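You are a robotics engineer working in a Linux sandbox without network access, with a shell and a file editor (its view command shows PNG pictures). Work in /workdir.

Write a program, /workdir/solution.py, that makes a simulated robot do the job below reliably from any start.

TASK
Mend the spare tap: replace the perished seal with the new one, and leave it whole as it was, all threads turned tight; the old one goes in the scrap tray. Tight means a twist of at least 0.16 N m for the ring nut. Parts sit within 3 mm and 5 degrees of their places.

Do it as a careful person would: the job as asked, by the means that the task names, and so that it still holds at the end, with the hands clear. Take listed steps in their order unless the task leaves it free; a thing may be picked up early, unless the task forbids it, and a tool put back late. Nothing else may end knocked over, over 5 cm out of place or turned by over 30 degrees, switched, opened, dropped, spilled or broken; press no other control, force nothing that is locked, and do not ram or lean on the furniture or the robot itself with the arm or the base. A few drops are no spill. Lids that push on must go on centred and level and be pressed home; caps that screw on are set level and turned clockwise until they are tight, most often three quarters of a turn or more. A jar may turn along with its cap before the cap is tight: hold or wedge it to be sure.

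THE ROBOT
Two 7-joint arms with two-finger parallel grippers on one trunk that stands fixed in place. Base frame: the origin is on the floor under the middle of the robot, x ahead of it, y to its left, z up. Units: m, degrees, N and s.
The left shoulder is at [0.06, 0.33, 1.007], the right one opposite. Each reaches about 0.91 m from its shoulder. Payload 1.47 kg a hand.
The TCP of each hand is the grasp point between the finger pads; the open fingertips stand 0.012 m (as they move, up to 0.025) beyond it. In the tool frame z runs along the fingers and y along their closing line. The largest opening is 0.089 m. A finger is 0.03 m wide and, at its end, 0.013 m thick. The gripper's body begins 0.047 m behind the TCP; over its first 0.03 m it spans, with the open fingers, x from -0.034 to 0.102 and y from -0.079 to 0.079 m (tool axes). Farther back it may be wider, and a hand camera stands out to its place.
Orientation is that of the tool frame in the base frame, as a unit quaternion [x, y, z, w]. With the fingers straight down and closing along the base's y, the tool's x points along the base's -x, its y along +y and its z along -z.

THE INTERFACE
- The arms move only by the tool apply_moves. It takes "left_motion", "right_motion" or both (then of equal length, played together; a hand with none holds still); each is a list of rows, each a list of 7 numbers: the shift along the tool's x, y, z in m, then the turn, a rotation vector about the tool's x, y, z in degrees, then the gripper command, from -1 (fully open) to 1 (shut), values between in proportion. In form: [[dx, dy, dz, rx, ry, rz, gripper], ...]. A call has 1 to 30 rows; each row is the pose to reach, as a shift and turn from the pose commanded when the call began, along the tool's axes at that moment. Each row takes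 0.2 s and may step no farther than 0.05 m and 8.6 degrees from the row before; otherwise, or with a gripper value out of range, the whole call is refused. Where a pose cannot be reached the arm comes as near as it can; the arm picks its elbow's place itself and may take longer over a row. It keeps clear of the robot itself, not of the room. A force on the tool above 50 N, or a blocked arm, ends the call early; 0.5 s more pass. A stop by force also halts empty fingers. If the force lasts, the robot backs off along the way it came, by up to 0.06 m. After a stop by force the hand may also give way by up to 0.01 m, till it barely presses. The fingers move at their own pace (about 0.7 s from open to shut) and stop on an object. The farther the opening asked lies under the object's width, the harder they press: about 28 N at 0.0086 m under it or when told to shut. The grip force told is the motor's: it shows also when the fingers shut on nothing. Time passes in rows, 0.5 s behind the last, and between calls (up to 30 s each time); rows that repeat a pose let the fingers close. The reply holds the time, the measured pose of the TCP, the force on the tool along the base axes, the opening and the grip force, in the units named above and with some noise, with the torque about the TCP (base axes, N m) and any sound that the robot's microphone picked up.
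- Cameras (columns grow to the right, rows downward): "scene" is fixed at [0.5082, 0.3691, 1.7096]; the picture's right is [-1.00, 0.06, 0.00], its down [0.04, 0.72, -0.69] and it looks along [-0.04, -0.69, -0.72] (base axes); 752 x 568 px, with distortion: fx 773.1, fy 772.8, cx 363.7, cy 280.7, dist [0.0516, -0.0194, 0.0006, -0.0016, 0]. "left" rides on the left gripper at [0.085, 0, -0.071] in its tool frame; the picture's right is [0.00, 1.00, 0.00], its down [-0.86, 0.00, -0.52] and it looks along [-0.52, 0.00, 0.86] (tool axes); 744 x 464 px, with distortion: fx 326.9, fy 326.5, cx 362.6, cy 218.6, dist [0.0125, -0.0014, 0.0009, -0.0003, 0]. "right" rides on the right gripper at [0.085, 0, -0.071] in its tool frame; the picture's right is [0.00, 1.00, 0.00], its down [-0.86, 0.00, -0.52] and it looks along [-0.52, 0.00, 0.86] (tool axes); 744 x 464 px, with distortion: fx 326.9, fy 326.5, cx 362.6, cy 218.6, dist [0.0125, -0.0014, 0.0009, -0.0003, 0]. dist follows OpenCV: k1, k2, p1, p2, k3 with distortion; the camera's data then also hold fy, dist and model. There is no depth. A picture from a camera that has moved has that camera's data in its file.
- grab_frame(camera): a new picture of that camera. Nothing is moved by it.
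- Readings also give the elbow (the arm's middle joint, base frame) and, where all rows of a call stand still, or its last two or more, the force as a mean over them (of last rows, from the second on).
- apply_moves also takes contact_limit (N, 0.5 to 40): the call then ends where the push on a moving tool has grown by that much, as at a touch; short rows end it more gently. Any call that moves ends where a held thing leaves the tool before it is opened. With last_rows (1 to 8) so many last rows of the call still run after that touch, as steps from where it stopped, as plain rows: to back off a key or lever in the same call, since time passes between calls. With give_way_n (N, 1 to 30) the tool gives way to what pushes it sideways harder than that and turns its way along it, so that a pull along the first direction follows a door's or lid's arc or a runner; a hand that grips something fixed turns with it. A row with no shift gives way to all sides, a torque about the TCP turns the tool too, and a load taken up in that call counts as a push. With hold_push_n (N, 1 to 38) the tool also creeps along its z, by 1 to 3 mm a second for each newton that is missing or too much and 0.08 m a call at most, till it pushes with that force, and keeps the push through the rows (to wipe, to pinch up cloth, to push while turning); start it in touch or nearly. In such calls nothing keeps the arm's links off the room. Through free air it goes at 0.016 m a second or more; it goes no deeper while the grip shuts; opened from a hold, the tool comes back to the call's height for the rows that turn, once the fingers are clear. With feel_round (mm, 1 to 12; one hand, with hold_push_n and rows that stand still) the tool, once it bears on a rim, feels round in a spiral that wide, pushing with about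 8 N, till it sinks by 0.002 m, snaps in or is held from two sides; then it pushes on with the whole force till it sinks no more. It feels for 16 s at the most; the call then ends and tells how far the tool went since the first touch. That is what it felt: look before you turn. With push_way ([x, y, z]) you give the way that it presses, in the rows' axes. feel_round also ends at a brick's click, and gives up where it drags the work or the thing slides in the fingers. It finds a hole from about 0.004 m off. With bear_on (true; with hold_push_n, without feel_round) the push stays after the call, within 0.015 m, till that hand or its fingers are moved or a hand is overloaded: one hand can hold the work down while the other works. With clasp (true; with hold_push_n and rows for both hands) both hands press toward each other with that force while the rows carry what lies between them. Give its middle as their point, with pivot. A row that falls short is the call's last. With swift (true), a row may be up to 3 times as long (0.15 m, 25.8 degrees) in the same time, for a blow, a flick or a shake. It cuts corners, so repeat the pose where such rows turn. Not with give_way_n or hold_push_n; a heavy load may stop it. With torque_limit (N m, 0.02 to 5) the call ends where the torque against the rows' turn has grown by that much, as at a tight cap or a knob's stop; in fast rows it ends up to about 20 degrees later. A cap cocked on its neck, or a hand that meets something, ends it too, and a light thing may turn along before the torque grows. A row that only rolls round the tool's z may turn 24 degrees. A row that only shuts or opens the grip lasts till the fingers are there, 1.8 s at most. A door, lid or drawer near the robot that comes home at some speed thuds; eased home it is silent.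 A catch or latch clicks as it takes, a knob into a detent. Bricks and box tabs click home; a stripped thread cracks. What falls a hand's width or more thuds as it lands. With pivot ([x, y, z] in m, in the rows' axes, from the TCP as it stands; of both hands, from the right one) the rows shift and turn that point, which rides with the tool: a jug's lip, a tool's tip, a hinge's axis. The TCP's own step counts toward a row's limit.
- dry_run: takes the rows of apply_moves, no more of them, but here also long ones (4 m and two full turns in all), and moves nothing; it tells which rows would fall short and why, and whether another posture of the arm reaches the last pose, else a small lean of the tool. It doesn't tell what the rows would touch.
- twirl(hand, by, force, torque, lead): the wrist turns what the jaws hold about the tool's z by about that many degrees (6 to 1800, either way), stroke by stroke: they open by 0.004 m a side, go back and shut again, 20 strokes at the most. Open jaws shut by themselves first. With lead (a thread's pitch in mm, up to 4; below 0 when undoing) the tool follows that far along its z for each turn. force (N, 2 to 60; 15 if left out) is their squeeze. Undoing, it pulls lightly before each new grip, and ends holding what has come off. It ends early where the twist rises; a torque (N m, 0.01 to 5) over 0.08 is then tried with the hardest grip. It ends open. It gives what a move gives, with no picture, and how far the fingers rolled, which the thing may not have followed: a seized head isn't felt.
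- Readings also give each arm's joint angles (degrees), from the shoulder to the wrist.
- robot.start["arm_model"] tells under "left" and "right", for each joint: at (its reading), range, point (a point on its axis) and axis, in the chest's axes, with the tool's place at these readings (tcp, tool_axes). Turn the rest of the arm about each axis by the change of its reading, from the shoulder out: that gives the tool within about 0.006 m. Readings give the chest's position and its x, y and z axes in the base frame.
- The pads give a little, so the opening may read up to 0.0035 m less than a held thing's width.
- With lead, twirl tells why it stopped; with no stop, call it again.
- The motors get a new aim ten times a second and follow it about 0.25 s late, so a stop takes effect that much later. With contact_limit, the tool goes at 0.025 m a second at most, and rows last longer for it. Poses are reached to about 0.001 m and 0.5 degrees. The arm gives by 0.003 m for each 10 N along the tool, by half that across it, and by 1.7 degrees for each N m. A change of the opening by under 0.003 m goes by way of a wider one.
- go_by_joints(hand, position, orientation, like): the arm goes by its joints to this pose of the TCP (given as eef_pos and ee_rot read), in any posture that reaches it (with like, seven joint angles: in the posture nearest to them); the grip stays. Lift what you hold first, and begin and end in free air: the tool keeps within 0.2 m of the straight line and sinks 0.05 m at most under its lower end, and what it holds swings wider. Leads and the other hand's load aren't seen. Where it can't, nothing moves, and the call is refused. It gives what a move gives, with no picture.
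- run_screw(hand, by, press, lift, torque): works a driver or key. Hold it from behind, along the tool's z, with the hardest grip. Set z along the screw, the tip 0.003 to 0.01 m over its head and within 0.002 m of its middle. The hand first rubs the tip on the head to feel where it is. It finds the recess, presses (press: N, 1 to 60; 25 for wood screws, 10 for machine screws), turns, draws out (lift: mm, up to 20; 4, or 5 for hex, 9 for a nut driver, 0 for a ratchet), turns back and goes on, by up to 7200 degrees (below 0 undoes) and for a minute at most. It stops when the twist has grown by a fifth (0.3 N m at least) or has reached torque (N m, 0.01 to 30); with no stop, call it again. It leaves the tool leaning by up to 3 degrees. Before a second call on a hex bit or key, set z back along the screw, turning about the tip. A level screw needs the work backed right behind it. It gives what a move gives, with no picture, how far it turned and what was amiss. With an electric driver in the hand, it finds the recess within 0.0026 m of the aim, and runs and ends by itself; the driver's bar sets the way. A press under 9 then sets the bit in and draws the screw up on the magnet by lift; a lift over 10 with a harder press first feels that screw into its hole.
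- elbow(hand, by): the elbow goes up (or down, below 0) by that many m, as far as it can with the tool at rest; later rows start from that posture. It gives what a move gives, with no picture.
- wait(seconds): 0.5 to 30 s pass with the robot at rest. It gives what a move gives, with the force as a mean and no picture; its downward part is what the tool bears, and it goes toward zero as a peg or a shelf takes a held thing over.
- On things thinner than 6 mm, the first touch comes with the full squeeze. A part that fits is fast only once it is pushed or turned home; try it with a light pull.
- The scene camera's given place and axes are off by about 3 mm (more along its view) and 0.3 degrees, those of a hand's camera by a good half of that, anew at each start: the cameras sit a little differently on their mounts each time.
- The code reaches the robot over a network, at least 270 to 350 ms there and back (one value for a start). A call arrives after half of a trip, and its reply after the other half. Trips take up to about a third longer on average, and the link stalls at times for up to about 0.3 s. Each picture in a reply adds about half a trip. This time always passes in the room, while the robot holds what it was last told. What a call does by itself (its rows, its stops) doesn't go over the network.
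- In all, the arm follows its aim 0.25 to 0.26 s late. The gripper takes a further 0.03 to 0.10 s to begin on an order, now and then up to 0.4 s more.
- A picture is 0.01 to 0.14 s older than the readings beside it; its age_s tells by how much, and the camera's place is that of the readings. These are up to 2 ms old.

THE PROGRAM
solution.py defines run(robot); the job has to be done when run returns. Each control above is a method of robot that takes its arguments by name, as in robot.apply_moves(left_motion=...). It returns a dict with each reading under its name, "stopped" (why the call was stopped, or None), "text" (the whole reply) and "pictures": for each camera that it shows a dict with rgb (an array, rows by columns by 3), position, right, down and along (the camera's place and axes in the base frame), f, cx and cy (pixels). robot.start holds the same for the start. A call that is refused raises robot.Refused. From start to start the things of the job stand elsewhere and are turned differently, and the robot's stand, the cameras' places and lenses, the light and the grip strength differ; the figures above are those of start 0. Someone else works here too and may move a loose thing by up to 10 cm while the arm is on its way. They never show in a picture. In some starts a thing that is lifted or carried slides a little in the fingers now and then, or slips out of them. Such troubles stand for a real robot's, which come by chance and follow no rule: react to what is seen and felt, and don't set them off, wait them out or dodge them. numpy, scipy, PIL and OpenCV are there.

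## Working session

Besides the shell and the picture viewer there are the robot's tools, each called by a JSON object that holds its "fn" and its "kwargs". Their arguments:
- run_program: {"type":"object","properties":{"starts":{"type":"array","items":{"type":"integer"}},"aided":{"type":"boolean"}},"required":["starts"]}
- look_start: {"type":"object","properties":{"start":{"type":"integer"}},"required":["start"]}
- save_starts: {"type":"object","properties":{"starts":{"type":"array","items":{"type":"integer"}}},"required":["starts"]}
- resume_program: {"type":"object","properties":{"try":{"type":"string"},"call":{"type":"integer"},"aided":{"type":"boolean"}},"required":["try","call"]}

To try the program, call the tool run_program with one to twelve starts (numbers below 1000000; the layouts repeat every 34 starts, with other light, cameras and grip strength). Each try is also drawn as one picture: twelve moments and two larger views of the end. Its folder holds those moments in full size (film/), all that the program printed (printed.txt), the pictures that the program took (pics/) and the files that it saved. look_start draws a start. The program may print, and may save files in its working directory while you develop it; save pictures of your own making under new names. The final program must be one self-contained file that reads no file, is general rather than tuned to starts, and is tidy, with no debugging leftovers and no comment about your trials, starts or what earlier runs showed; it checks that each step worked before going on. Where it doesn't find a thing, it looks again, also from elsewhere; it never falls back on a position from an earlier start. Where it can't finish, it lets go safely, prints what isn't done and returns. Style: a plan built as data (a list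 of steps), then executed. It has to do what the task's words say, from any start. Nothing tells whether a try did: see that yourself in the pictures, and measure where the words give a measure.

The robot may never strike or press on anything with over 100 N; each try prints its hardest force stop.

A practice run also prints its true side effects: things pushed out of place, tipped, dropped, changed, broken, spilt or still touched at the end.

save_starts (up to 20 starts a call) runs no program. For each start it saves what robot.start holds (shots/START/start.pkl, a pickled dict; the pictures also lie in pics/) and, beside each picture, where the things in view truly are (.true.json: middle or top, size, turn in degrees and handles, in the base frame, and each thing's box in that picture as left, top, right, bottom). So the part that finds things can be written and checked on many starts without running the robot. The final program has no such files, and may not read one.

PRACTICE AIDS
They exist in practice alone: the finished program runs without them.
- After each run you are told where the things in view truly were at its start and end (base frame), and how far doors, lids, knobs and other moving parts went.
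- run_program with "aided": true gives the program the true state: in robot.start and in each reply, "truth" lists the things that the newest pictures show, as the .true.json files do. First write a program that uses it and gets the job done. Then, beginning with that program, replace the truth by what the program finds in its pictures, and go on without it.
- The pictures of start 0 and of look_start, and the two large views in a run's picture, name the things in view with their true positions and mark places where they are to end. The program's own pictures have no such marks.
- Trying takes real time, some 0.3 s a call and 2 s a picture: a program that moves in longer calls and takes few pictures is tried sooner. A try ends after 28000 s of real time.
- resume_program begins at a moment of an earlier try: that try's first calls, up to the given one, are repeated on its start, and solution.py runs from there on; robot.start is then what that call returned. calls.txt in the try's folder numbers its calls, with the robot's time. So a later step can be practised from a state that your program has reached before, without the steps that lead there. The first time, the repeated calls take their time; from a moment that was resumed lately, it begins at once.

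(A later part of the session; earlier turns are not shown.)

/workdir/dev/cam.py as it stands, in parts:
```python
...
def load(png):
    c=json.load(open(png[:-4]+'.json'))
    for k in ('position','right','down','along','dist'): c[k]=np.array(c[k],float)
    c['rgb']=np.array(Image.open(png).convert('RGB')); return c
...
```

```bash
cd /workdir; cat src/f_job.py; cat dev/stubs.py dev/hooks.py
```

```text
# ---------------------------------------------------------------- the job

class Job:
    """What is known of the bench, and the steps of the repair."""

    def __init__(self, robot):
        self.robot = robot
        self.parts = make_parts()
        self.arm = self.worktop = self.tap = self.tray = None
        self.held = self.hold = None        # the part in the fingers and its pose in the tool frame

    # ------------------------------------------------------------ room to move

    def seat(self, part):
        return upright(self.tap[:3, 3] + UP * part.seat, part.yaw)

    def on_post(self, part):
        offset = part.pose[:3, 3] - self.tap[:3, 3]
        return np.hypot(*offset[:2]) < 0.02 and offset[2] > 0.05

    def columns(self, but=None):
        parts = [part for part in self.parts.values() if part not in (but, self.held) and part.pose is not None]
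        return np.concatenate([placed(TAP_BULK, self.tap), placed(TRAY_BULK, self.tray),
                               *(placed(part.bulk, part.pose) for part in parts)])

    def gaps(self, points, but=None):
        """How far each point is beside and above each column."""
        columns = self.columns(but)
        beside = np.linalg.norm(points[:, None, :2] - columns[:, :2], axis=-1) - columns[:, 2]
        return beside, points[:, None, 2] - columns[:, 3]

    def clearance(self, hand, opening, but):
        points = apply(hand, hand_points(opening))
        forearm = self.arm.wrist(hand) + heading(self.arm.azimuth(hand[:3, 3]) - 90 * self.arm.hand_sign) * 0.11
        unknown = self.worktop.read(self.worktop.headroom, np.r_[points, [forearm]]).min() - 0.01
        return min(np.maximum(*self.gaps(points, but)).min(), unknown)

    def over(self, hand):
        """The pose straight over this one from which the hand and its load can travel."""
        points = hand_points(self.held.width if self.held else 0.07)
        if self.held:
            points = np.r_[points, apply(self.hold, underside(self.held))]
        points = apply(hand, points)
        beside, above = self.gaps(points)
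        floor = self.tap[2, 3] + 0.078 - points[:, 2].min()
        return raised(hand, max(floor, (0.009 - above[beside < 0.05]).max(initial=0)))

    def usable(self, hand):
        return self.arm.reaches(hand) and self.arm.reaches(self.over(hand))

    def travel(self, target):
        """Goes to a pose no higher than the things on the way make it necessary."""
        path = [self.arm.aim, *self.arm.between(self.arm.aim, target, 0.03)]
        level = np.array([each[2, 3] for each in path])
        needed = np.array([self.over(raised(each, self.tap[2, 3] - each[2, 3]))[2, 3] for each in path])
        needed[[0, -1]] = np.maximum(needed, level)[[0, -1]]
        heights = np.minimum(np.maximum.accumulate(needed), np.maximum.accumulate(needed[::-1])[::-1])
        way = [self.arm.drawn_in(raised(each, by)) for each, by in zip(path, heights - level)]
        if heights[0] > level[0] + 0.002:
            self.arm.move(way[0])
        self.arm.tuck(target, raised(target, -0.07))
        self.arm.move(*way[1:], target, pace=0.02 if self.held else 0.04)

    def best(self, options, opening, but):
        """Of (cost, hand poses, value), the value whose poses leave the most room for the least cost."""
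        best, value = -np.inf, None
        for cost, hands, each in sorted(options, key=lambda option: option[0]):
            if 0.015 - cost <= best:
                break
            if all(map(self.usable, hands)):
                score = min(0.015, *(self.clearance(hand, opening, but) for hand in hands)) - cost
                if score > best:
                    best, value = score, each
        return value, best

    def strain(self, hand):
        """A small cost that keeps the arm away from its limits."""
        return 0.002 * (self.arm.twist(hand) / 180) ** 2 + 0.1 * max(self.arm.stretch(hand) - 0.53, 0)

    def choose_grip(self, part):
        options = []
        for cost, grip in grips(part):
            hands = [part.pose @ grip] + ([] if part.round else [self.seat(part) @ grip])
            options.append((cost + 0.2 * self.strain(hands[0]), hands, hands[0]))
        hand, _ = self.best(options, part.width + 0.018, part)
        if hand is None:
            raise Setback(f"the {part.name} is out of reach")
        return hand

    def choose_spot(self, part):
        """A tool pose that stands the held part on bare worktop, well apart from everything else."""
        spots = grid(self.tap[:3, 3], 0.36, 0.015).reshape(-1, 3)
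        columns = np.r_[self.columns(), placed(self.parts["spout"].bulk, self.seat(self.parts["spout"]))]

        def space(points):
            beside = np.linalg.norm(points[:, None, :2] - columns[:, :2], axis=-1) - columns[:, 2]
            return np.minimum(beside.min(1), self.worktop.read(self.worktop.footing, points))

        spots = spots[space(spots) > 0.05]
        far = np.linalg.norm((spots - self.arm.shoulder)[:, :2], axis=1) - 0.58
        costs = (0.05 * np.linalg.norm(spots - self.tap[:3, 3], axis=1) + 0.1 * np.maximum(far, 0)
                 + 0.1 * np.maximum(0.15 - self.worktop.read(self.worktop.footing, spots), 0))
        options = []
        for index in np.argsort(costs + 0.15 * np.maximum(0.09 - space(spots), 0))[:400]:
            for yaw in range(0, 360, 30):
                stand = upright(spots[index], yaw) @ part.rest
                hand = stand @ np.linalg.inv(self.hold)
                if self.arm.reaches(hand):
                    room = space(apply(stand, np.array(part.bulk)[:, [0, 1, 3]])).min()
                    cost = costs[index] + 0.15 * max(0.09 - room, 0) + 0.5 * self.strain(hand)
                    if room > 0.045 and self.arm.stretch(raised(hand, 0.15)) < 0.635:
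                        options.append((cost, [hand], hand))
        hand, _ = self.best(options, part.width + 0.018, part)
        if hand is None:
            raise Setback(f"there is no room for the {part.name}")
        return hand

    # ------------------------------------------------------------ handling

    def close_on(self, part):
        self.arm.set_opening(0)
        if not -0.005 < self.arm.opening - part.width < 0.003:
            raise Setback(f"the fingers missed the {part.name}")

    def grip(self, part):
        hand = self.approach(part)
        self.arm.move(raised(hand, min(0.045, self.arm.aim[2, 3] - hand[2, 3])), rest=0)
        if self.arm.feel(hand, 4) and self.arm.aim[2, 3] > hand[2, 3] + 0.003:
            raise Setback(f"something is in the way of the {part.name}")
        self.close_on(part)
        self.held, self.hold = part, np.linalg.inv(self.arm.aim) @ part.pose

    def check_hold(self):
        part = self.held
        part.pose = self.arm.aim @ self.hold
        if self.arm.opening < part.width - 0.008:
            raise Setback(f"the {part.name} slipped out of the fingers")

    def lift(self):
        if self.on_post(self.held):
            if self.arm.feel(self.over(self.arm.aim), 30):
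                raise Setback(f"the {self.held.name} does not come off")
        else:
            self.arm.move(self.over(self.arm.aim), pace=0.015)
        self.check_hold()

    def release(self):
        part, self.held = self.held, None
        part.pose = self.arm.aim @ self.hold
        self.arm.set_opening(part.width + 0.014)
        self.arm.move(self.over(self.arm.aim), pace=0.02)

    def set_down(self, hand):
        stand = hand @ self.hold
        self.travel(self.over(hand))
        self.measure_hold()
        hand = stand @ np.linalg.inv(self.hold)
        self.arm.move(raised(hand, 0.012), pace=0.02, rest=0)
        self.arm.feel(raised(hand, -0.008), 2.5)
        self.check_hold()
        self.release()

    def rewind(self, nut, end):
        """Lets go of the nut, rolls the wrist to one end of its range and grips again."""
        self.arm.set_opening(nut.width + 0.012)
        self.arm.roll(end * self.arm.ROLL_LIMIT - self.arm.wrist_roll)
        nut.pose[:2, 3] = self.tap[:2, 3]
        self.arm.move(tool(nut.pose[:3, 3] + UP * (nut.bite + fingertip(nut.width)), swing_and_yaw(self.arm.aim)[1]))
        self.close_on(nut)
        self.hold = np.linalg.inv(self.arm.aim) @ nut.pose

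    def held_fast(self, pull):
        """Whether the gripped part resists a light pull."""
        return self.arm.feel(raised(self.arm.aim, 0.008), pull)

    def unscrew(self, nut):
        for stroke in range(12):
            if not self.held_fast(6):
                return
            self.rewind(nut, 1)
            if stroke == 0:
                self.arm.roll(-20, pace=2)
            degrees = -self.arm.ROLL_LIMIT - self.arm.wrist_roll
            self.arm.roll(degrees, degrees / 360 * THREAD_PITCH)
            nut.pose = raised(nut.pose, -degrees / 360 * THREAD_PITCH)
        raise Setback("the ring nut does not come free")

    # ------------------------------------------------------------ steps

    def take_off(self, part):
        if not self.on_post(part) or part.pose[2, 3] > self.seat(part)[2, 3] + 0.012:
            self.locate(part)
            if not self.on_post(part):
                return
        self.grip(part)
        if part.name == "ring nut":
            self.unscrew(part)
        self.lift()
        self.measure_hold()
        self.set_down(self.choose_spot(part))
        self.locate(part)

    def scrap(self, part):
        self.grip(part)
        self.lift()
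        self.measure_hold()
        options = []
        for yaw, dip in product(range(0, 360, 15), (0, 10, 20)):
            hand = upright(self.tray[:3, 3] + UP * TRAY_FLOOR, yaw) @ np.linalg.inv(self.hold)
            hand = pose(self.tray[:3, 3] + UP * 0.024 * np.sin(np.radians(dip)), turn(-hand[:3, 1] * dip)) \
                @ pose(-self.tray[:3, 3]) @ hand
            options.append((dip * 1e-4 + self.strain(hand), [hand], hand))
        self.set_down(self.best(options, part.width + 0.014, part)[0])
        self.locate(part)

    def put_on(self, part):
        self.grip(part)
        self.lift()
        self.measure_hold()
        depth = max(part.seat, POST_TOP - 0.03) if part.round else part.seat
        options = []
        for yaw in range(0, 360, 15) if part.round else [0]:
            place = raised(self.seat(part), depth - part.seat) @ upright(0, yaw)
            hand = place @ np.linalg.inv(self.hold)
            options.append((self.strain(hand), [hand], place))
        place, _ = self.best(options, part.width + 0.014, part)
        self.travel(self.over(place @ np.linalg.inv(self.hold)))
        self.measure_hold()
        hand = place @ np.linalg.inv(self.hold)
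        self.arm.move(raised(hand, self.arm.aim[2, 3] - hand[2, 3]))
        self.arm.feel(raised(hand, -0.004 * (depth == part.seat)), 4)
        note("short by", self.arm.aim[2, 3] - hand[2, 3])
        if part.name in ("shroud", "handle"):
            self.arm.feel(raised(hand, -0.006), 12)
            note("short by", self.arm.aim[2, 3] - hand[2, 3])
            self.arm.move(raised(self.arm.aim, 0.0005))
            note("fast", self.held_fast(1.5))
        self.release()
        if part.name == "new seal":
            part.pose = self.seat(part)
        self.locate(part)

    def tighten(self, nut):
        self.grip(nut)
        turned = 0
        for stroke in range(14):
            self.rewind(nut, -1)
            degrees = self.arm.ROLL_LIMIT - self.arm.wrist_roll
            pace = 23 if turned < 1500 else 6
            stopped = False
            for piece in range(1 if pace > 20 else 2):
                stopped = stopped or self.arm.roll(degrees / (1 if pace > 20 else 2), pace=pace, hold_push_n=3, torque_limit=0.1)
            turned += degrees
            nut.pose = self.arm.aim @ self.hold
            note("nut z", nut.pose[2, 3])
            if stopped:
                break
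        for _ in range(30):
            self.arm.roll(1)
            if abs(self.arm.reading("torque")[2]) > 0.3:
                break
        self.release()
        self.locate(nut)

    def survey(self):
        start = self.robot.start
        stand = find_stand([View(picture) for picture in start["pictures"].values()])
        arms = sorted((Arm(self.robot, side) for side in ("left", "right")),
                      key=lambda arm: np.linalg.norm(arm.shoulder - stand))
        self.arm, idle = arms
        rests = [idle.shoulder + heading(idle.azimuth(idle.aim[:3, 3]) - idle.hand_sign * by) * 0.28
                 for by in range(0, 120, 5)]
        rest = next(each for each in rests if np.linalg.norm((each - stand)[:2]) > 0.47)
        rest[2] = idle.aim[2, 3]
        idle.move(tool(rest, idle.azimuth(rest) + idle.twist(idle.aim)), pace=0.04, rest=0)
        arm, views = self.arm, []
        azimuth = arm.azimuth(stand)
        arm.unfold(tool(arm.shoulder * [1, 1, 0] + heading(azimuth) * 0.40 + UP * (stand[2] + 0.33), azimuth, 12))
        for ahead, left, height, twist, lean in [(-0.05, -0.19, 0.28, 0, 28), (-0.05, 0, 0.28, 0, 28), (-0.03, 0.14, 0.28, 0, 28),
                                                 (-0.03, 0, 0.24, -90, 0), (-0.03, 0, 0.24, 90, 0), (-0.03, 0, 0.24, 160, 0)]:
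            position = stand + heading(azimuth) * ahead + heading(azimuth + 90) * left + UP * height
            target = arm.drawn_in(tool(position, arm.azimuth(position) + twist, lean))
            arm.tuck(target)
            arm.move(target, pace=0.04, rest=3)
            views.append(arm.look())
        arm.mount, level = calibrate(views, stand)
        self.take_stock(views, np.r_[stand[:2], level])
        self.worktop = Worktop(views, self.tap[:3, 3])
        self.worktop.complete(self.columns(), arm.shoulder)

    def stand_back(self):
        azimuth = self.arm.azimuth(self.tap[:3, 3])
        self.travel(tool(self.arm.shoulder * [1, 1, 0] + heading(azimuth) * 0.33 + UP * (self.tap[2, 3] + 0.32), azimuth))

    def recover(self):
        if self.held and self.arm.opening > self.held.width - 0.008:
            raise SystemExit
        if self.held:
            self.held.pose, self.held = self.arm.aim @ self.hold, None
        self.arm.set_opening(0.07)
        self.arm.move(self.over(self.arm.aim))


PLAN = [
    (Job.survey,),
    (Job.take_off, "handle"),
    (Job.take_off, "shroud"),
    (Job.take_off, "ring nut"),
    (Job.take_off, "slip ring"),
    (Job.take_off, "spout"),
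    (Job.scrap, "old seal"),
    (Job.put_on, "new seal"),
    (Job.put_on, "spout"),
    (Job.put_on, "slip ring"),
    (Job.put_on, "ring nut"),
    (Job.tighten, "ring nut"),
    (Job.put_on, "shroud"),
    (Job.put_on, "handle"),
    (Job.stand_back,),
]


def run(robot):
    job = Job(robot)
    for step, *names in PLAN:
        for _ in range(3):
            try:
                note("STEP", step.__name__, names)
                step(job, *(job.parts[name] for name in names))
                break
            except Setback as setback:
                print(step.__name__, names, setback)
                job.recover()
        else:
            return

# ---- truth stand-ins
def truth_pose(job, part, things):
    t = things.get(TRUE[part.name])
    if t is None: return None
    c = np.array(t['centre']); off = {'handle': [.034,0,.017], 'spout': [.0635,0,.032]}.get(part.name, [0,0,part.bulk[0][3]/2])
    if part.pose is not None and np.linalg.norm(apply(part.pose, np.array(off)) - c) < (.0025 if part.round else .006): return part.pose
    yaw = 0 if part.round else t['yaw'] + YAW0.get(part.name, 0)
    P = upright(0, yaw) @ (part.rest if c[2] < .95 else np.eye(4))
    P[:3, 3] = c - P[:3, :3] @ off
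    if 15 < t['tilt'] < (165 if part.name in ('new seal', 'old seal', 'ring nut', 'slip ring') else 999):
        print('TIPPED', part.name, c, t['tilt']); LABEL[0] = 'tipped'
        for yaw in 0, 90, -90:
            p = np.r_[c[:2], 1.13]; job.arm.move(raised(job.arm.aim, 1.13 - job.arm.aim[2, 3]), job.arm.drawn_in(tool(p, job.arm.azimuth(p) + yaw))); job.arm.look()
        raise SystemExit
    print('moved', part.name, CALLS[0], c, t['tilt'])
    note('  RELOCATED', part.name, P[:3, 3], 'from', None if part.pose is None else part.pose[:3, 3], t['tilt'])
    return P
YAW0 = {}
def take_stock(self, views, centre):
    t = {x['name']: x for x in self.robot.start['truth']}; t.update(THINGS)
    T = np.r_[t['perished seal']['centre'][:2], .9]; note('level', centre, 'mount', six_of(self.arm.mount))
    for n in 'spout', 'handle':
        self.parts[n].yaw = round(bearing(np.array(t[TRUE[n]]['centre']) - T) / 45) * 45; YAW0[n] = self.parts[n].yaw - t[TRUE[n]]['yaw']
    self.tap = upright(T, self.parts['spout'].yaw)
    self.tray = upright(np.r_[t['scrap']['top'][:2], .9], t['scrap'].get('yaw', 0)); note(t['scrap'], t['scrap tray'])
    for p in self.parts.values():
        p.pose = self.seat(p) if p.name != 'new seal' else upright(np.r_[t['new seal']['centre'][:2], .9])
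def locate(self, part):
    LABEL[:] = ['locate', part.name, part.pose]
    self.arm.look(); P = truth_pose(self, part, THINGS)
    if P is None and part.name != 'old seal':
        self.robot.grab_frame(camera='scene'); P = truth_pose(self, part, THINGS)
    if P is not None: part.pose = P
def approach(self, part):
    for _ in range(3):
        hand = self.choose_grip(part); was = part.pose
        self.arm.command = 1 - 2 * (part.width + .018) / WIDEST
        self.travel(self.over(hand)); self.locate(part)
        if part.pose is was: return hand
    return hand
def measure_hold(self):
    self.check_hold(); LABEL[:] = ['held', self.held.name, self.held.pose]
    v = self.arm.look(); t = THINGS.get(TRUE[self.held.name])
    if t:
        off = {'handle': [.034,0,.017], 'spout': [.0635,0,.032]}.get(self.held.name, [0,0,self.held.bulk[0][3]/2])
        d = apply(np.linalg.inv(v.hand), np.array(t['centre'])) - apply(self.hold, np.array(off))
        note('  in hand off', d * 1000, 'tilt', t['tilt'], round(tilt_of(v.hand @ self.hold)))
        if np.linalg.norm(d) > (.0016 if self.held.round else .004): self.hold = pose(d) @ self.hold; print('slid', self.held.name, CALLS[0], (d * 1000).round(1), t['tilt'])
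Job.take_stock, Job.locate, Job.approach, Job.measure_hold = take_stock, locate, approach, measure_hold

# ---- dev hooks
import pickle, time
np.set_printoptions(precision=4, suppress=True, linewidth=220)
TRUE = {'handle': 'tap handle', 'shroud': 'tap shroud', 'ring nut': 'ring nut', 'slip ring': 'slip ring', 'spout': 'swivel spout', 'old seal': 'perished seal', 'new seal': 'new seal'}
THINGS, LABEL, SHOTS, CALLS = {}, ['survey', None, None], [], [0]
def note(*a):
    with open('log.txt', 'a') as f: print(*a, file=f)
class Proxy:
    def __init__(s, robot): s._r = robot; s.start = robot.start; s.Refused = robot.Refused
    def __getattr__(s, name):
        def call(**kw):
            r = getattr(s._r, name)(**kw); CALLS[0] += 1
            if name == 'grab_frame':
                THINGS.clear(); THINGS.update({t['name']: t for t in r.get('truth', [])})
                SHOTS.append(dict(call=CALLS[0], camera=kw['camera'], label=list(LABEL), truth=dict(THINGS), mount=JOB[0].arm.mount if JOB[0].arm else None, nominal=JOB[0].arm.camera if JOB[0].arm else None, tap=JOB[0].tap))
                pickle.dump(SHOTS, open('shots.pkl', 'wb')); note(CALLS[0], 'pic', kw['camera'], LABEL[:2])
            elif name != 'dry_run':
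                h = kw.get('hand') or ('left' if 'left_motion' in kw else 'right'); rows = kw.get(h + '_motion', [])
                M = pose(r[h + '_eef_pos'], Rotation.from_quat(r[h + '_ee_rot']).as_matrix()); sw, yaw = swing_and_yaw(M)
                extra = [l[:150] for l in r['text'].split('\n') if not l.startswith(('left_', 'right_', 'chest', 'clock', 'left joints', 'right joints', 'stops so far'))]
                note(CALLS[0], f"[{r['clock']:.0f}]", len(rows), ''.join(k[0] for k in kw if not k.endswith('motion')), M[:3, 3], f'y{yaw:.0f} l{np.linalg.norm(sw):.0f}', 'F', r.get(h + '_mean force', r[h + '_force']), 'T', r[h + '_torque'][2], 'op', r[h + '_opening'], 'q', np.round(r[h + '_joint angles']).astype(int)[[1, 2, 6]], 'e', round(r[h + '_elbow'][1], 2), *extra)
            return r
        return call
JOB = [None]
_init = Job.__init__
def _dev_init(self, robot): _init(self, robot); JOB[0] = self
Job.__init__ = _dev_init
_run = run
def run(robot):
    try: _run(Proxy(robot))
    except SystemExit: print('exit')
    except Exception as e:
        import traceback; note(traceback.format_exc()); print('CRASH', repr(e)[:150])
```

```bash
cd /workdir; ls runs; grep -n "STEP" runs/016_start44/log.txt; awk '/STEP tighten/,/STEP put_on \[.shroud/' runs/016_start44/log.txt | cut -c1-260
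```

```text
002_start1
004_start34
005_start34
006_start34
007_start34
008_start34
009_start34
010_start34
011_start34
012_start41
012_start46
012_start58
012_start59
013_start35
014_start35
014_start44
014_start58
015_start35
015_start44
015_start67
016_start35
016_start44
016_start67
1:STEP survey []
19:STEP take_off ['handle']
37:STEP take_off ['shroud']
54:STEP take_off ['ring nut']
115:STEP take_off ['slip ring']
135:STEP take_off ['spout']
152:STEP scrap ['old seal']
174:STEP put_on ['new seal']
192:STEP put_on ['spout']
211:STEP put_on ['slip ring']
231:STEP put_on ['ring nut']
249:STEP tighten ['ring nut']
324:STEP put_on ['shroud']
347:STEP put_on ['handle']
371:STEP stand_back []
STEP tighten ['ring nut']
210 [484] 5  [ 0.5905 -0.0597  1.0946] y30 l0 F [0.17, -0.03, 0.04] T -0.02 op 0.0636 q [28 -1 -3] e -0.25
211 pic right ['locate', 'ring nut']
212 [486] 1  [ 0.5905 -0.0597  1.0946] y30 l0 F [-0.1, 0.3, -0.2] T -0.03 op 0.0636 q [28 -1 -3] e -0.25
213 [490] 13 c [ 0.5905 -0.06    1.0538] y30 l0 F [-0.2, 0.07, -0.28] T -0.02 op 0.0636 q [25 -1 -3] e -0.25
214 [492] 1  [ 0.5904 -0.0598  1.054 ] y30 l0 F [0.1, 0.18, 0.21] T 0.01 op 0.0454 q [25 -1 -4] e -0.25
215 [493] 1  [ 0.5904 -0.0598  1.0539] y30 l0 F [-0.04, 0.34, -0.12] T 0.0 op 0.0582 q [25 -1 -4] e -0.25
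216 [496] 10  [ 0.5901 -0.0602  1.0533] y-166 l0 F [0.05, 0.01, -0.2] T -0.02 op 0.0582 q [  26   24 -162] e -0.28
217 [497] 3  [ 0.5903 -0.0601  1.0533] y-166 l1 F [0.0, -0.47, 0.39] T 0.0 op 0.0582 q [  27   23 -162] e -0.28
218 [499] 1  [ 0.5902 -0.0599  1.0534] y-166 l1 F [-0.12, -0.13, 0.17] T -0.01 op 0.0455 q [  27   23 -162] e -0.28
219 [503] 17 ht [ 0.5903 -0.0598  1.0518] y-135 l0 F [0.03, 0.27, 3.21] T 0.04 op 0.0455 q [ 26 -20 157] e -0.23
nut z 1.0255467532644644
220 [504] 1  [ 0.5901 -0.0599  1.0498] y-135 l0 F [-0.22, 0.18, 0.74] T 0.01 op 0.0576 q [ 26 -20 157] e -0.23
221 [509] 17  [ 0.59   -0.0593  1.0502] y-170 l0 F [-0.01, 0.2, -0.24] T -0.01 op 0.0576 q [  27   28 -156] e -0.28
222 [510] 3  [ 0.5897 -0.0605  1.0511] y-170 l0 F [-0.07, 0.08, 0.16] T 0.02 op 0.0576 q [  27   28 -156] e -0.28
223 [512] 1  [ 0.5898 -0.0604  1.0513] y-170 l0 F [-0.09, 0.13, 0.17] T -0.04 op 0.0448 q [  27   28 -156] e -0.28
224 [516] 17 ht [ 0.5899 -0.0602  1.05  ] y-134 l0 F [0.14, 0.1, 3.66] T 0.03 op 0.0448 q [ 26 -17 157] e -0.23
nut z 1.0240674364345268
225 [518] 1  [ 0.5899 -0.0603  1.0484] y-134 l0 F [0.09, 0.26, 1.0] T 0.0 op 0.058 q [ 25 -17 157] e -0.24
226 [522] 17  [ 0.5902 -0.0603  1.0489] y-169 l0 F [-0.02, -0.07, 0.19] T -0.02 op 0.058 q [  27   30 -157] e -0.28
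227 [524] 3  [ 0.5892 -0.0604  1.0495] y-169 l1 F [-0.02, -0.09, 0.04] T 0.03 op 0.058 q [  27   30 -156] e -0.29
228 [525] 1  [ 0.5891 -0.06    1.0496] y-169 l0 F [0.19, -0.12, -0.07] T 0.01 op 0.0454 q [  27   30 -156] e -0.29
229 [530] 17 ht [ 0.5896 -0.0605  1.0482] y-133 l0 F [0.08, 0.04, 3.21] T -0.03 op 0.0454 q [ 25 -15 157] e -0.24
nut z 1.0223134811338144
230 [531] 1  [ 0.5896 -0.0605  1.0471] y-133 l0 F [-0.07, -0.18, 0.69] T -0.01 op 0.0576 q [ 25 -15 157] e -0.24
231 [535] 17  [ 0.5897 -0.0608  1.0462] y-168 l0 F [0.05, 0.17, 0.18] T 0.0 op 0.0576 q [  27   32 -157] e -0.29
232 [537] 3  [ 0.5903 -0.0593  1.0482] y-168 l0 F [0.01, -0.08, -0.25] T 0.02 op 0.0576 q [  28   32 -157] e -0.29
233 [538] 1  [ 0.5904 -0.0601  1.0481] y-168 l0 F [-0.16, -0.11, 0.21] T -0.01 op 0.045 q [  28   32 -157] e -0.29
234 [543] 17 ht [ 0.5902 -0.0597  1.0468] y-133 l0 F [-0.64, -0.23, 3.69] T 0.02 op 0.045 q [ 25 -14 157] e -0.24
nut z 1.020732866034272
235 [544] 1  [ 0.5903 -0.0596  1.0445] y-133 l0 F [0.08, 0.16, 0.71] T -0.02 op 0.058 q [ 25 -14 157] e -0.24
236 [548] 17  [ 0.5903 -0.0593  1.0451] y-168 l0 F [-0.13, -0.03, 0.02] T 0.02 op 0.058 q [  28   33 -157] e -0.29
237 [550] 3  [ 0.5901 -0.0602  1.0451] y-168 l0 F [-0.02, -0.32, -0.32] T -0.01 op 0.058 q [  28   33 -157] e -0.29
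238 [552] 1  [ 0.5901 -0.0602  1.0452] y-168 l0 F [0.04, -0.08, 0.11] T 0.03 op 0.0457 q [  28   33 -157] e -0.29
239 [556] 17 ht [ 0.5901 -0.0601  1.0436] y-133 l0 F [-0.51, -0.36, 3.26] T -0.02 op 0.0457 q [ 25 -13 157] e -0.24
nut z 1.0181403728167229
240 [557] 1  [ 0.5901 -0.0601  1.0419] y-133 l0 F [-0.18, -0.14, 0.74] T 0.01 op 0.0576 q [ 25 -13 156] e -0.24
241 [562] 17  [ 0.5897 -0.0609  1.0425] y-168 l0 F [-0.26, -0.07, -0.06] T 0.0 op 0.0576 q [  28   33 -156] e -0.29
242 [563] 3  [ 0.5909 -0.0605  1.0433] y-168 l0 F [0.08, -0.13, 0.12] T 0.0 op 0.0576 q [  28   33 -156] e -0.29
243 [565] 1  [ 0.5908 -0.0601  1.0435] y-168 l0 F [1.07, 1.56, 0.33] T -0.01 op 0.0452 q [  28   33 -156] e -0.29
244 [572] 30 ht [ 0.5895 -0.0604  1.0429] y30 l0 F [-2.85, -0.4, 2.82] T 0.04 op 0.0452 q [25 10  0] e -0.26
245 [578] 30 ht [ 0.5904 -0.0597  1.0423] y-132 l0 F [0.81, 3.0, 2.42] T 0.04 op 0.0452 q [ 25 -12 156] e -0.24
nut z 1.0165221007886758
246 [580] 1  [ 0.5906 -0.0608  1.0403] y-133 l0 F [0.49, 0.81, 0.76] T 0.01 op 0.0584 q [ 25 -12 156] e -0.24
247 [584] 17  [ 0.5908 -0.0601  1.0402] y-168 l0 F [0.06, -0.09, -0.1] T 0.01 op 0.0584 q [  28   34 -156] e -0.29
248 [586] 3  [ 0.5906 -0.06    1.0423] y-168 l0 F [0.16, 0.04, 0.22] T 0.02 op 0.0584 q [  28   34 -156] e -0.29
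249 [587] 1  [ 0.5906 -0.0599  1.0423] y-168 l0 F [-0.15, 0.2, 0.11] T 0.0 op 0.0452 q [  28   34 -156] e -0.29
250 [594] 30 ht [ 0.5896 -0.0604  1.0416] y30 l0 F [-2.36, -0.24, 2.85] T 0.04 op 0.0452 q [25 10  0] e -0.26
251 [596] 30 ht [ 0.5899 -0.0601  1.0415] y1 l0 F [1.1, 1.4, 0.8] T -0.12 op 0.0452 q [25  6 27] e -0.26 stopped in row 7 (right hand): the torque grew by the amount asked; the commanded pose is now the measured one
nut z 1.0154749851608547
252 [598] 3  [ 0.5899 -0.0601  1.0415] y1 l0 F [0.3, 0.14, 0.15] T 0.13 op 0.0452 q [25  6 28] e -0.26
253 [599] 3  [ 0.5899 -0.0601  1.0415] y0 l0 F [-0.14, -0.28, 0.26] T 0.16 op 0.0452 q [25  6 28] e -0.26
254 [600] 3  [ 0.5899 -0.0601  1.0415] y-1 l0 F [0.12, 0.01, 0.14] T 0.16 op 0.0452 q [25  6 29] e -0.26
255 [602] 3  [ 0.5899 -0.0601  1.0415] y-2 l0 F [-0.18, -0.26, 0.1] T 0.17 op 0.0452 q [25  6 30] e -0.26
256 [603] 3  [ 0.5897 -0.0601  1.0415] y-3 l0 F [-0.21, -0.45, 0.35] T 0.18 op 0.0452 q [25  5 32] e -0.26
257 [605] 3  [ 0.5895 -0.0601  1.0415] y-4 l0 F [-0.32, -0.05, -0.03] T 0.19 op 0.0449 q [25  5 32] e -0.26
258 [606] 3  [ 0.5895 -0.0601  1.0415] y-5 l0 F [-0.21, 0.02, -0.14] T 0.18 op 0.0449 q [25  5 33] e -0.26
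259 [608] 3  [ 0.5895 -0.0601  1.0415] y-6 l0 F [2.2, 1.83, 0.08] T 0.18 op 0.0449 q [25  5 34] e -0.26
260 [609] 3  [ 0.5895 -0.0601  1.0415] y-7 l0 F [0.07, 0.15, 0.01] T 0.22 op 0.0449 q [25  5 35] e -0.26
261 [611] 3  [ 0.5895 -0.0601  1.0415] y-8 l0 F [-0.23, 0.05, -0.18] T 0.19 op 0.0449 q [25  5 36] e -0.26
262 [612] 3  [ 0.5895 -0.0601  1.0415] y-9 l0 F [0.36, -0.45, 0.11] T 0.28 op 0.0449 q [25  5 37] e -0.26
263 [614] 3  [ 0.5895 -0.0601  1.0415] y-10 l0 F [-0.01, 0.11, 0.04] T 0.25 op 0.0449 q [25  4 38] e -0.26
264 [615] 3  [ 0.5895 -0.06    1.0415] y-11 l0 F [0.13, 0.01, 0.3] T 0.29 op 0.0449 q [25  4 39] e -0.26
265 [616] 3  [ 0.5895 -0.06    1.0415] y-12 l0 F [-0.04, 0.43, 0.2] T 0.27 op 0.0449 q [25  4 40] e -0.26
266 [618] 3  [ 0.5895 -0.06    1.0415] y-13 l0 F [0.11, 0.23, -0.16] T 0.28 op 0.0449 q [25  4 41] e -0.26
267 [619] 3  [ 0.5895 -0.06    1.0415] y-14 l0 F [0.23, -0.19, -0.12] T 0.3 op 0.0449 q [25  4 42] e -0.26
268 [621] 3  [ 0.5895 -0.06    1.0415] y-15 l0 F [-2.38, -0.42, 0.19] T 0.29 op 0.0449 q [25  4 43] e -0.26
269 [622] 3  [ 0.5896 -0.06    1.0415] y-16 l0 F [-2.68, -0.68, -0.07] T 0.3 op 0.0449 q [25  4 44] e -0.26
270 [624] 3  [ 0.5896 -0.06    1.0415] y-17 l0 F [-0.29, -0.49, 0.17] T 0.28 op 0.0449 q [25  4 44] e -0.26
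271 [625] 3  [ 0.5896 -0.06    1.0415] y-18 l0 F [-0.08, 0.17, 0.1] T 0.3 op 0.0449 q [25  3 46] e -0.26
272 [627] 3  [ 0.5895 -0.06    1.0415] y-19 l0 F [0.24, -0.35, -0.31] T 0.31 op 0.0449 q [25  3 46] e -0.26
273 [628] 1  [ 0.5895 -0.06    1.0415] y-19 l0 F [-0.07, 0.02, 0.01] T 0.0 op 0.0598 q [25  3 47] e -0.26
274 [630] 5  [ 0.5882 -0.0597  1.0942] y-19 l0 F [-0.26, -0.22, 0.15] T 0.0 op 0.0598 q [27  3 47] e -0.25
275 pic right ['locate', 'ring nut']
  RELOCATED ring nut [ 0.59  -0.06   1.019] from [ 0.5896 -0.06    1.0155] 0
STEP put_on ['shroud']
```

```bash
cd /workdir; awk '/STEP tighten/,/STEP put_on \[.shroud/' runs/016_start35/log.txt | cut -c1-200 | sed -n '30,60p'; echo; sed -n 54,114p runs/016_start44/log.txt | cut -c1-170 | head -30; cat runs/016_start44/printed.txt; ls runs/016_start44 runs/016_start44/film
```

```text
nut z 1.019777043275273
230 [555] 1  [ 0.4901 -0.06    1.0434] y-134 l0 F [-0.11, 0.11, 0.82] T 0.03 op 0.0584 q [  6  10 167] e -0.29
231 [559] 17  [ 0.4903 -0.0595  1.0439] y-159 l0 F [-0.25, 0.01, 0.18] T -0.03 op 0.0584 q [   6   24 -167] e -0.3
232 [560] 3  [ 0.4889 -0.0593  1.0447] y-159 l0 F [-0.1, 0.22, -0.08] T 0.0 op 0.0584 q [   6   24 -166] e -0.3
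233 [562] 1  [ 0.4895 -0.0601  1.0452] y-159 l0 F [0.39, -0.35, 0.12] T -0.01 op 0.0454 q [   6   24 -166] e -0.3
234 [567] 17 ht [ 0.4898 -0.0602  1.0437] y-134 l0 F [-0.85, -2.32, 3.12] T 0.04 op 0.0454 q [  5  10 167] e -0.29
nut z 1.0180191204306106
235 [569] 1  [ 0.4891 -0.0601  1.0418] y-134 l0 F [0.03, -0.39, 0.53] T 0.02 op 0.0584 q [  5  10 166] e -0.29
236 [573] 17  [ 0.49   -0.0593  1.0424] y-159 l0 F [-0.07, 0.18, -0.1] T 0.01 op 0.0584 q [   6   23 -167] e -0.29
237 [574] 3  [ 0.4888 -0.0604  1.0433] y-159 l0 F [0.07, 0.08, 0.05] T 0.02 op 0.0584 q [   6   23 -167] e -0.29
238 [577] 1  [ 0.4889 -0.0604  1.0434] y-159 l0 F [0.23, -0.04, 0.11] T 0.0 op 0.0449 q [   6   23 -167] e -0.29
239 [584] 30 ht [ 0.4908 -0.0593  1.0427] y33 l0 F [4.04, 2.01, 2.32] T 0.03 op 0.0449 q [ 6 16  0] e -0.29
240 [590] 30 ht [ 0.4892 -0.0606  1.042 ] y-134 l0 F [-1.51, -2.75, 3.33] T 0.01 op 0.0449 q [  6  10 167] e -0.29
nut z 1.0161723185157354
241 [592] 1  [ 0.4892 -0.0607  1.0419] y-134 l0 F [0.08, -0.03, -0.06] T 0.02 op 0.058 q [  6  10 167] e -0.29
242 [596] 17  [ 0.4896 -0.0605  1.0406] y-159 l0 F [-0.33, 0.29, 0.28] T 0.03 op 0.058 q [   6   24 -167] e -0.3
243 [598] 3  [ 0.4895 -0.0596  1.0406] y-159 l0 F [0.03, 0.18, 0.07] T -0.01 op 0.058 q [   6   24 -167] e -0.3
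244 [600] 1  [ 0.4907 -0.0599  1.0412] y-159 l0 F [1.77, 0.27, 0.17] T 0.03 op 0.0449 q [   6   24 -166] e -0.3
245 [601] 30 ht [ 0.4907 -0.0599  1.0413] y-161 l0 F [-0.9, -0.3, 0.8] T -0.08 op 0.0449 q [   6   24 -165] e -0.3 stopped in row 2 (right hand): the torque grew by the amount asked; the commanded pos
nut z 1.0158167411892693
246 [602] 3  [ 0.4907 -0.0599  1.0413] y-161 l0 F [0.34, -0.24, 0.14] T 0.08 op 0.0449 q [   6   24 -165] e -0.3
247 [604] 3  [ 0.4907 -0.0599  1.0413] y-162 l0 F [0.23, -0.51, 0.5] T 0.05 op 0.0449 q [   6   23 -164] e -0.3
248 [605] 3  [ 0.4907 -0.0599  1.0413] y-163 l0 F [0.17, -0.02, -0.07] T 0.09 op 0.0449 q [   6   23 -163] e -0.3
249 [607] 3  [ 0.4907 -0.0599  1.0413] y-164 l0 F [2.71, 0.7, 0.24] T 0.05 op 0.0449 q [   6   23 -162] e -0.3
250 [608] 3  [ 0.4907 -0.0599  1.0413] y-165 l0 F [3.01, 0.77, 0.1] T 0.08 op 0.0449 q [   6   23 -161] e -0.3
251 [610] 3  [ 0.4907 -0.0599  1.0413] y-166 l0 F [2.88, 0.45, -0.06] T 0.08 op 0.0449 q [   6   23 -160] e -0.3
252 [612] 3  [ 0.4907 -0.0599  1.0413] y-167 l0 F [0.52, -0.29, -0.11] T 0.07 op 0.0449 q [   6   23 -159] e -0.3
253 [613] 3  [ 0.4907 -0.0599  1.0413] y-168 l0 F [0.39, -0.23, -0.02] T 0.07 op 0.0449 q [   6   23 -158] e -0.3
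254 [614] 3  [ 0.4907 -0.0599  1.0413] y-169 l0 F [-0.03, 0.01, -0.08] T 0.06 op 0.0449 q [   6   23 -157] e -0.3
255 [616] 3  [ 0.4907 -0.06    1.0412] y-170 l0 F [-0.01, -0.23, 0.04] T 0.06 op 0.0449 q [   6   23 -156] e -0.3
256 [618] 3  [ 0.4908 -0.06    1.0412] y-171 l0 F [0.08, -0.24, -0.12] T 0.08 op 0.0449 q [   6   23 -155] e -0.3

STEP take_off ['ring nut']
45 [106] 11  [ 0.5885 -0.0603  1.0946] y30 l0 F [0.08, 0.3, -0.15] T -0.03 op 0.0645 q [28 21  2] e -0.27
46 pic right ['locate', 'ring nut']
47 [108] 1  [ 0.5898 -0.0607  1.0898] y30 l0 F [0.0, -0.4, 0.0] T -0.01 op 0.0645 q [28 20  2] e -0.27
48 [112] 14 c [ 0.59   -0.061   1.0449] y30 l0 F [0.36, 0.08, -0.06] T 0.0 op 0.0645 q [25 20  2] e -0.28
49 [114] 1  [ 0.5898 -0.0603  1.0451] y30 l0 F [0.64, 0.77, 0.94] T 0.19 op 0.0453 q [26 20  2] e -0.28
50 [115] 5 c [ 0.5898 -0.0603  1.0451] y30 l0 F [-0.5, -0.3, -0.7] T 0.24 op 0.0453 q [26 20  2] e -0.28 stopped in row 3 (right hand): the force on the tool changed by a
51 [116] 1  [ 0.5898 -0.0603  1.0453] y30 l0 F [-0.41, -0.23, -0.38] T -0.02 op 0.0584 q [26 20  2] e -0.28
52 [119] 10  [ 0.5901 -0.0608  1.0456] y-136 l0 F [0.11, -0.21, 0.18] T 0.01 op 0.0584 q [ 24  -4 162] e -0.25
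53 [121] 3  [ 0.5906 -0.0593  1.0455] y-136 l0 F [0.16, 0.03, -0.04] T -0.02 op 0.0584 q [ 25  -4 162] e -0.25
54 [123] 1  [ 0.5905 -0.0593  1.0456] y-136 l0 F [0.0, -0.04, 0.15] T -0.03 op 0.0456 q [ 25  -4 162] e -0.25
55 [126] 13  [ 0.5901 -0.0594  1.0457] y-116 l0 F [0.33, 0.51, 2.43] T -0.14 op 0.0456 q [ 25  -1 143] e -0.25
56 [130] 16  [ 0.5902 -0.0599  1.047 ] y-165 l0 F [0.99, 0.58, 2.64] T -0.01 op 0.0456 q [  31   45 -156] e -0.3
57 [132] 5 c [ 0.5902 -0.0599  1.047 ] y-165 l0 F [-1.2, -0.2, -2.0] T 0.04 op 0.0456 q [  31   45 -156] e -0.3 stopped in row 3 (right hand): the force on the tool chang
58 [133] 1  [ 0.5903 -0.0599  1.0471] y-165 l0 F [-0.12, 0.05, 0.09] T 0.03 op 0.0577 q [  31   45 -156] e -0.3
59 [137] 17  [ 0.5897 -0.06    1.0465] y-129 l0 F [-0.1, -0.22, -0.07] T 0.02 op 0.0577 q [ 25  -5 155] e -0.25
60 [139] 3  [ 0.5897 -0.06    1.0466] y-129 l0 F [-0.01, 0.0, -0.06] T 0.0 op 0.0577 q [ 25  -5 155] e -0.25
61 [141] 1  [ 0.59   -0.0604  1.0453] y-129 l0 F [-0.09, 0.02, -0.01] T 0.01 op 0.0447 q [ 25  -5 155] e -0.25
62 [145] 17  [ 0.5899 -0.06    1.047 ] y-166 l0 F [-1.1, 0.12, -3.12] T 0.04 op 0.0447 q [  30   44 -155] e -0.3
63 [147] 5 c [ 0.5899 -0.06    1.047 ] y-166 l0 F [-3.1, -1.0, -1.5] T 0.02 op 0.0447 q [  30   44 -155] e -0.3 stopped in row 3 (right hand): the force on the tool chang
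64 [149] 1  [ 0.5899 -0.0598  1.0457] y-166 l0 F [-0.22, -0.22, -0.41] T -0.02 op 0.0578 q [  31   44 -156] e -0.3
65 [153] 17  [ 0.5902 -0.0601  1.0468] y-130 l0 F [-0.03, -0.13, 0.14] T -0.01 op 0.0578 q [ 25  -5 155] e -0.25
66 [154] 3  [ 0.5901 -0.06    1.0467] y-130 l0 F [0.06, 0.2, 0.01] T 0.0 op 0.0578 q [ 25  -5 155] e -0.25
67 [156] 1  [ 0.59   -0.0599  1.0468] y-130 l0 F [0.06, 0.11, 0.01] T -0.01 op 0.045 q [ 25  -5 155] e -0.25
68 [161] 17  [ 0.5903 -0.0599  1.0482] y-166 l0 F [2.69, 0.31, 0.04] T -0.03 op 0.045 q [  30   43 -156] e -0.3
69 [162] 5 c [ 0.5903 -0.0599  1.0482] y-166 l0 F [0.0, -0.4, 0.3] T 0.02 op 0.045 q [  30   43 -156] e -0.3 stopped in row 4 (right hand): the force on the tool changed 
70 [163] 1  [ 0.5903 -0.0599  1.0482] y-166 l0 F [-0.14, -0.27, 0.0] T -0.01 op 0.0584 q [  30   43 -156] e -0.3
71 [168] 17  [ 0.5901 -0.0596  1.0477] y-130 l0 F [-0.16, -0.16, -0.22] T 0.0 op 0.0584 q [ 25  -6 155] e -0.24
72 [169] 3  [ 0.59   -0.0596  1.0486] y-130 l0 F [-0.25, -0.05, 0.26] T -0.03 op 0.0584 q [ 25  -6 155] e -0.24
73 [171] 1  [ 0.5898 -0.0601  1.0485] y-130 l0 F [-1.98, 0.21, 0.49] T -0.01 op 0.0453 q [ 25  -6 156] e -0.24
slid shroud 37 [0.6 1.2 1.1] 0
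slid old seal 141 [1.2 0.9 0.6] 0
moved old seal 151 [ 0.614 -0.27   0.908] 0
slid slip ring 187 [1.  1.7 0.1] 0
moved slip ring 195 [ 0.59  -0.06   1.014] 0
slid ring nut 204 [-0.3  1.4  1.1] 0
moved ring nut 275 [ 0.59  -0.06   1.026] 0
slid shroud 284 [-1.1  0.6  1.1] 0
runs/016_start44:
calls.txt
film
film.png
log.txt
pics
printed.txt
shots.pkl
solution.py

runs/016_start44/film:
00_0s.png
01_24s.png
02_63s.png
03_89s.png
04_114s.png
05_168s.png
06_211s.png
07_302s.png
08_377s.png
09_473s.png
10_654s.png
11_708s.png
```

```bash
cd /workdir; cat > /tmp/p.py <<'E'
import pickle,sys,numpy as np
for r in sys.argv[1:]:
    S=pickle.load(open(f'runs/{r}/shots.pkl','rb'))
    print(r)
    for s in S:
        t=s['truth']
        print(s['call'],s['label'][:2],*[f"{n[:6]}:{t[n]['yaw']},{t[n]['centre'][2]}" for n in ('swivel spout','slip ring','ring nut','tap handle') if n in t])
E
python3 /tmp/p.py 016_start44 016_start35 | awk 'NR%1==0' | grep -E "start|ring nut|spout'|shroud|handle'" | cut -c1-170
```

```text
016_start44
17 ['locate', 'handle'] swivel:-90.0,1.0 slip r:-90.0,1.014 tap ha:-90.0,1.07
22 ['held', 'handle'] swivel:-90.0,1.0 slip r:-90.0,1.014 tap ha:-90.0,1.093
25 ['held', 'handle'] swivel:-90.0,1.0 slip r:-90.0,1.014 tap ha:-30.0,1.003
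30 ['locate', 'handle'] swivel:-90.0,1.0 slip r:-90.0,1.014 tap ha:-30.0,0.917
32 ['locate', 'shroud'] swivel:-90.0,1.0 slip r:-90.0,1.014 tap ha:-30.0,0.917
37 ['held', 'shroud'] swivel:-90.0,1.0 slip r:-90.0,1.014 ring n:-90.0,1.026 tap ha:-30.0,0.917
39 ['held', 'shroud'] swivel:-90.0,1.0 slip r:-90.0,1.014 ring n:-90.0,1.026 tap ha:-30.0,0.917
44 ['locate', 'shroud'] swivel:-90.0,1.0 slip r:-90.0,1.014 ring n:-90.0,1.026 tap ha:-30.0,0.917
46 ['locate', 'ring nut'] swivel:-90.0,1.0 slip r:-90.0,1.014 ring n:-90.0,1.026 tap ha:-30.0,0.917
95 ['held', 'ring nut'] swivel:-90.0,1.0 slip r:-89.0,1.014 ring n:22.0,1.084 tap ha:-30.0,0.917
97 ['held', 'ring nut'] swivel:-90.0,1.0 slip r:-89.0,1.014 ring n:-2.0,0.986 tap ha:-30.0,0.917
102 ['locate', 'ring nut'] swivel:-90.0,1.0 slip r:-89.0,1.014 ring n:-2.0,0.907 tap ha:-30.0,0.917
121 ['locate', 'spout'] swivel:-90.0,1.0 slip r:-149.0,0.904 ring n:-2.0,0.907 tap ha:-30.0,0.917
126 ['held', 'spout'] swivel:-91.0,1.108 slip r:-149.0,0.904 ring n:-2.0,0.907 tap ha:-30.0,0.917
128 ['held', 'spout'] swivel:-91.0,1.022 slip r:-149.0,0.904 ring n:-2.0,0.907 tap ha:-30.0,0.917
133 ['locate', 'spout'] swivel:-91.0,0.928 slip r:-149.0,0.904 ring n:-2.0,0.907 tap ha:-30.0,0.917
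167 ['locate', 'spout'] swivel:-91.0,0.928 slip r:-149.0,0.904 ring n:-2.0,0.907 tap ha:-30.0,0.917
172 ['held', 'spout'] swivel:-92.0,1.02 slip r:-149.0,0.904 ring n:-2.0,0.907 tap ha:-30.0,0.917
175 ['held', 'spout'] swivel:-92.0,1.108 slip r:-149.0,0.904 ring n:-2.0,0.907 tap ha:-30.0,0.917
180 ['locate', 'spout'] swivel:-92.0,1.0 slip r:-149.0,0.904 ring n:-2.0,0.907 tap ha:-30.0,0.917
197 ['locate', 'ring nut'] swivel:-92.0,1.0 slip r:-103.0,1.014 ring n:-2.0,0.907 tap ha:-30.0,0.917
202 ['held', 'ring nut'] swivel:-92.0,1.0 slip r:-103.0,1.014 ring n:-2.0,1.01 tap ha:-30.0,0.917
204 ['held', 'ring nut'] swivel:-92.0,1.0 slip r:-103.0,1.014 ring n:-166.0,1.081 tap ha:-30.0,0.917
209 ['locate', 'ring nut'] swivel:-92.0,1.0 slip r:-103.0,1.014 ring n:-167.0,1.035 tap ha:-30.0,0.917
211 ['locate', 'ring nut'] swivel:-92.0,1.0 slip r:-103.0,1.014 ring n:-167.0,1.035 tap ha:-30.0,0.917
275 ['locate', 'ring nut'] swivel:-94.0,1.0 slip r:-128.0,1.014 ring n:-167.0,1.026 tap ha:-30.0,0.917
277 ['locate', 'shroud'] swivel:-94.0,1.0 slip r:-128.0,1.014 ring n:-167.0,1.026 tap ha:-30.0,0.917
282 ['held', 'shroud'] swivel:-94.0,1.0 slip r:-128.0,1.014 ring n:-167.0,1.026 tap ha:-30.0,0.917
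284 ['held', 'shroud'] swivel:-94.0,1.0 slip r:-128.0,1.014 ring n:-167.0,1.026 tap ha:-30.0,0.917
292 ['locate', 'shroud'] swivel:-94.0,1.0 slip r:-128.0,1.014 tap ha:-30.0,0.917
294 ['locate', 'handle'] swivel:-94.0,1.0 slip r:-128.0,1.014 tap ha:-30.0,0.917
299 ['held', 'handle'] swivel:-94.0,1.0 slip r:-128.0,1.014 tap ha:-30.0,1.002
302 ['held', 'handle'] swivel:-94.0,1.0 slip r:-128.0,1.014 tap ha:-90.0,1.092
310 ['locate', 'handle'] swivel:-94.0,1.0 slip r:-128.0,1.014 tap ha:-90.0,1.07
016_start35
17 ['locate', 'handle'] swivel:-90.0,1.0 slip r:-90.0,1.014 tap ha:-90.0,1.07
22 ['held', 'handle'] swivel:-90.0,1.0 slip r:-90.0,1.014 tap ha:-90.0,1.093
24 ['held', 'handle'] swivel:-90.0,1.0 slip r:-90.0,1.014 tap ha:120.0,1.022
29 ['locate', 'handle'] swivel:-90.0,1.0 slip r:-90.0,1.014 tap ha:120.0,0.917
31 ['locate', 'shroud'] swivel:-90.0,1.0 slip r:-90.0,1.014 tap ha:120.0,0.917
36 ['held', 'shroud'] swivel:-90.0,1.0 slip r:-90.0,1.014 ring n:-90.0,1.026 tap ha:120.0,0.917
38 ['held', 'shroud'] swivel:-90.0,1.0 slip r:-90.0,1.014 tap ha:120.0,0.917
43 ['locate', 'shroud'] swivel:-90.0,1.0 slip r:-90.0,1.014 tap ha:120.0,0.917
45 ['locate', 'ring nut'] swivel:-90.0,1.0 slip r:-90.0,1.014 ring n:-90.0,1.026 tap ha:120.0,0.917
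94 ['held', 'ring nut'] swivel:-90.0,1.0 slip r:-89.0,1.014 ring n:95.0,1.082 tap ha:120.0,0.917
97 ['held', 'ring nut'] swivel:-90.0,1.0 slip r:-89.0,1.014 ring n:-120.0,0.985 tap ha:120.0,0.917
102 ['locate', 'ring nut'] swivel:-90.0,1.0 slip r:-89.0,1.014 ring n:-120.0,0.907 tap ha:120.0,0.917
119 ['locate', 'spout'] swivel:-90.0,1.0 slip r:-59.0,0.904 ring n:-120.0,0.907 tap ha:120.0,0.917
124 ['held', 'spout'] swivel:-90.0,1.108 slip r:-59.0,0.904 ring n:-120.0,0.907 tap ha:120.0,0.917
127 ['held', 'spout'] swivel:120.0,1.021 slip r:-59.0,0.904 tap ha:120.0,0.917
132 ['locate', 'spout'] swivel:120.0,0.928 slip r:-59.0,0.904 tap ha:120.0,0.917
163 ['locate', 'spout'] swivel:120.0,0.928 slip r:-59.0,0.904 tap ha:120.0,0.917
168 ['held', 'spout'] swivel:120.0,1.021 slip r:-59.0,0.904 tap ha:120.0,0.917
171 ['held', 'spout'] swivel:-89.0,1.107 slip r:-59.0,0.904 ring n:-120.0,0.907 tap ha:120.0,0.917
176 ['locate', 'spout'] swivel:-89.0,0.999 slip r:-59.0,0.904 ring n:-120.0,0.907 tap ha:120.0,0.917
192 ['locate', 'ring nut'] swivel:-89.0,0.999 slip r:1.0,1.015 ring n:-120.0,0.907 tap ha:120.0,0.917
197 ['held', 'ring nut'] swivel:-89.0,0.999 slip r:1.0,1.015 ring n:-120.0,1.01 tap ha:120.0,0.917
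199 ['held', 'ring nut'] swivel:-89.0,0.999 slip r:1.0,1.015 ring n:-75.0,1.083 tap ha:120.0,0.917
204 ['locate', 'ring nut'] swivel:-89.0,0.999 slip r:1.0,1.015 ring n:-73.0,1.035 tap ha:120.0,0.917
206 ['locate', 'ring nut'] swivel:-89.0,0.999 slip r:1.0,1.015 ring n:-73.0,1.035 tap ha:120.0,0.917
278 ['locate', 'ring nut'] swivel:-95.0,1.0 slip r:-97.0,1.015 ring n:48.0,1.026 tap ha:120.0,0.917
281 ['locate', 'shroud'] swivel:-95.0,1.0 slip r:-97.0,1.015 tap ha:120.0,0.917
286 ['held', 'shroud'] swivel:-95.0,1.0 slip r:-97.0,1.015 tap ha:120.0,0.917
288 ['held', 'shroud'] swivel:-95.0,1.0 slip r:-97.0,1.015 ring n:48.0,1.026 tap ha:120.0,0.917
296 ['locate', 'shroud'] swivel:-95.0,1.0 slip r:-97.0,1.015 tap ha:120.0,0.917
298 ['locate', 'handle'] swivel:-95.0,1.0 slip r:-97.0,1.015 tap ha:120.0,0.917
303 ['held', 'handle'] swivel:-95.0,1.0 slip r:-97.0,1.015 tap ha:120.0,1.018
305 ['held', 'handle'] swivel:-95.0,1.0 slip r:-97.0,1.015 tap ha:-90.0,1.094
313 ['locate', 'handle'] swivel:-95.0,1.0 slip r:-97.0,1.015 tap ha:-90.0,1.07
```

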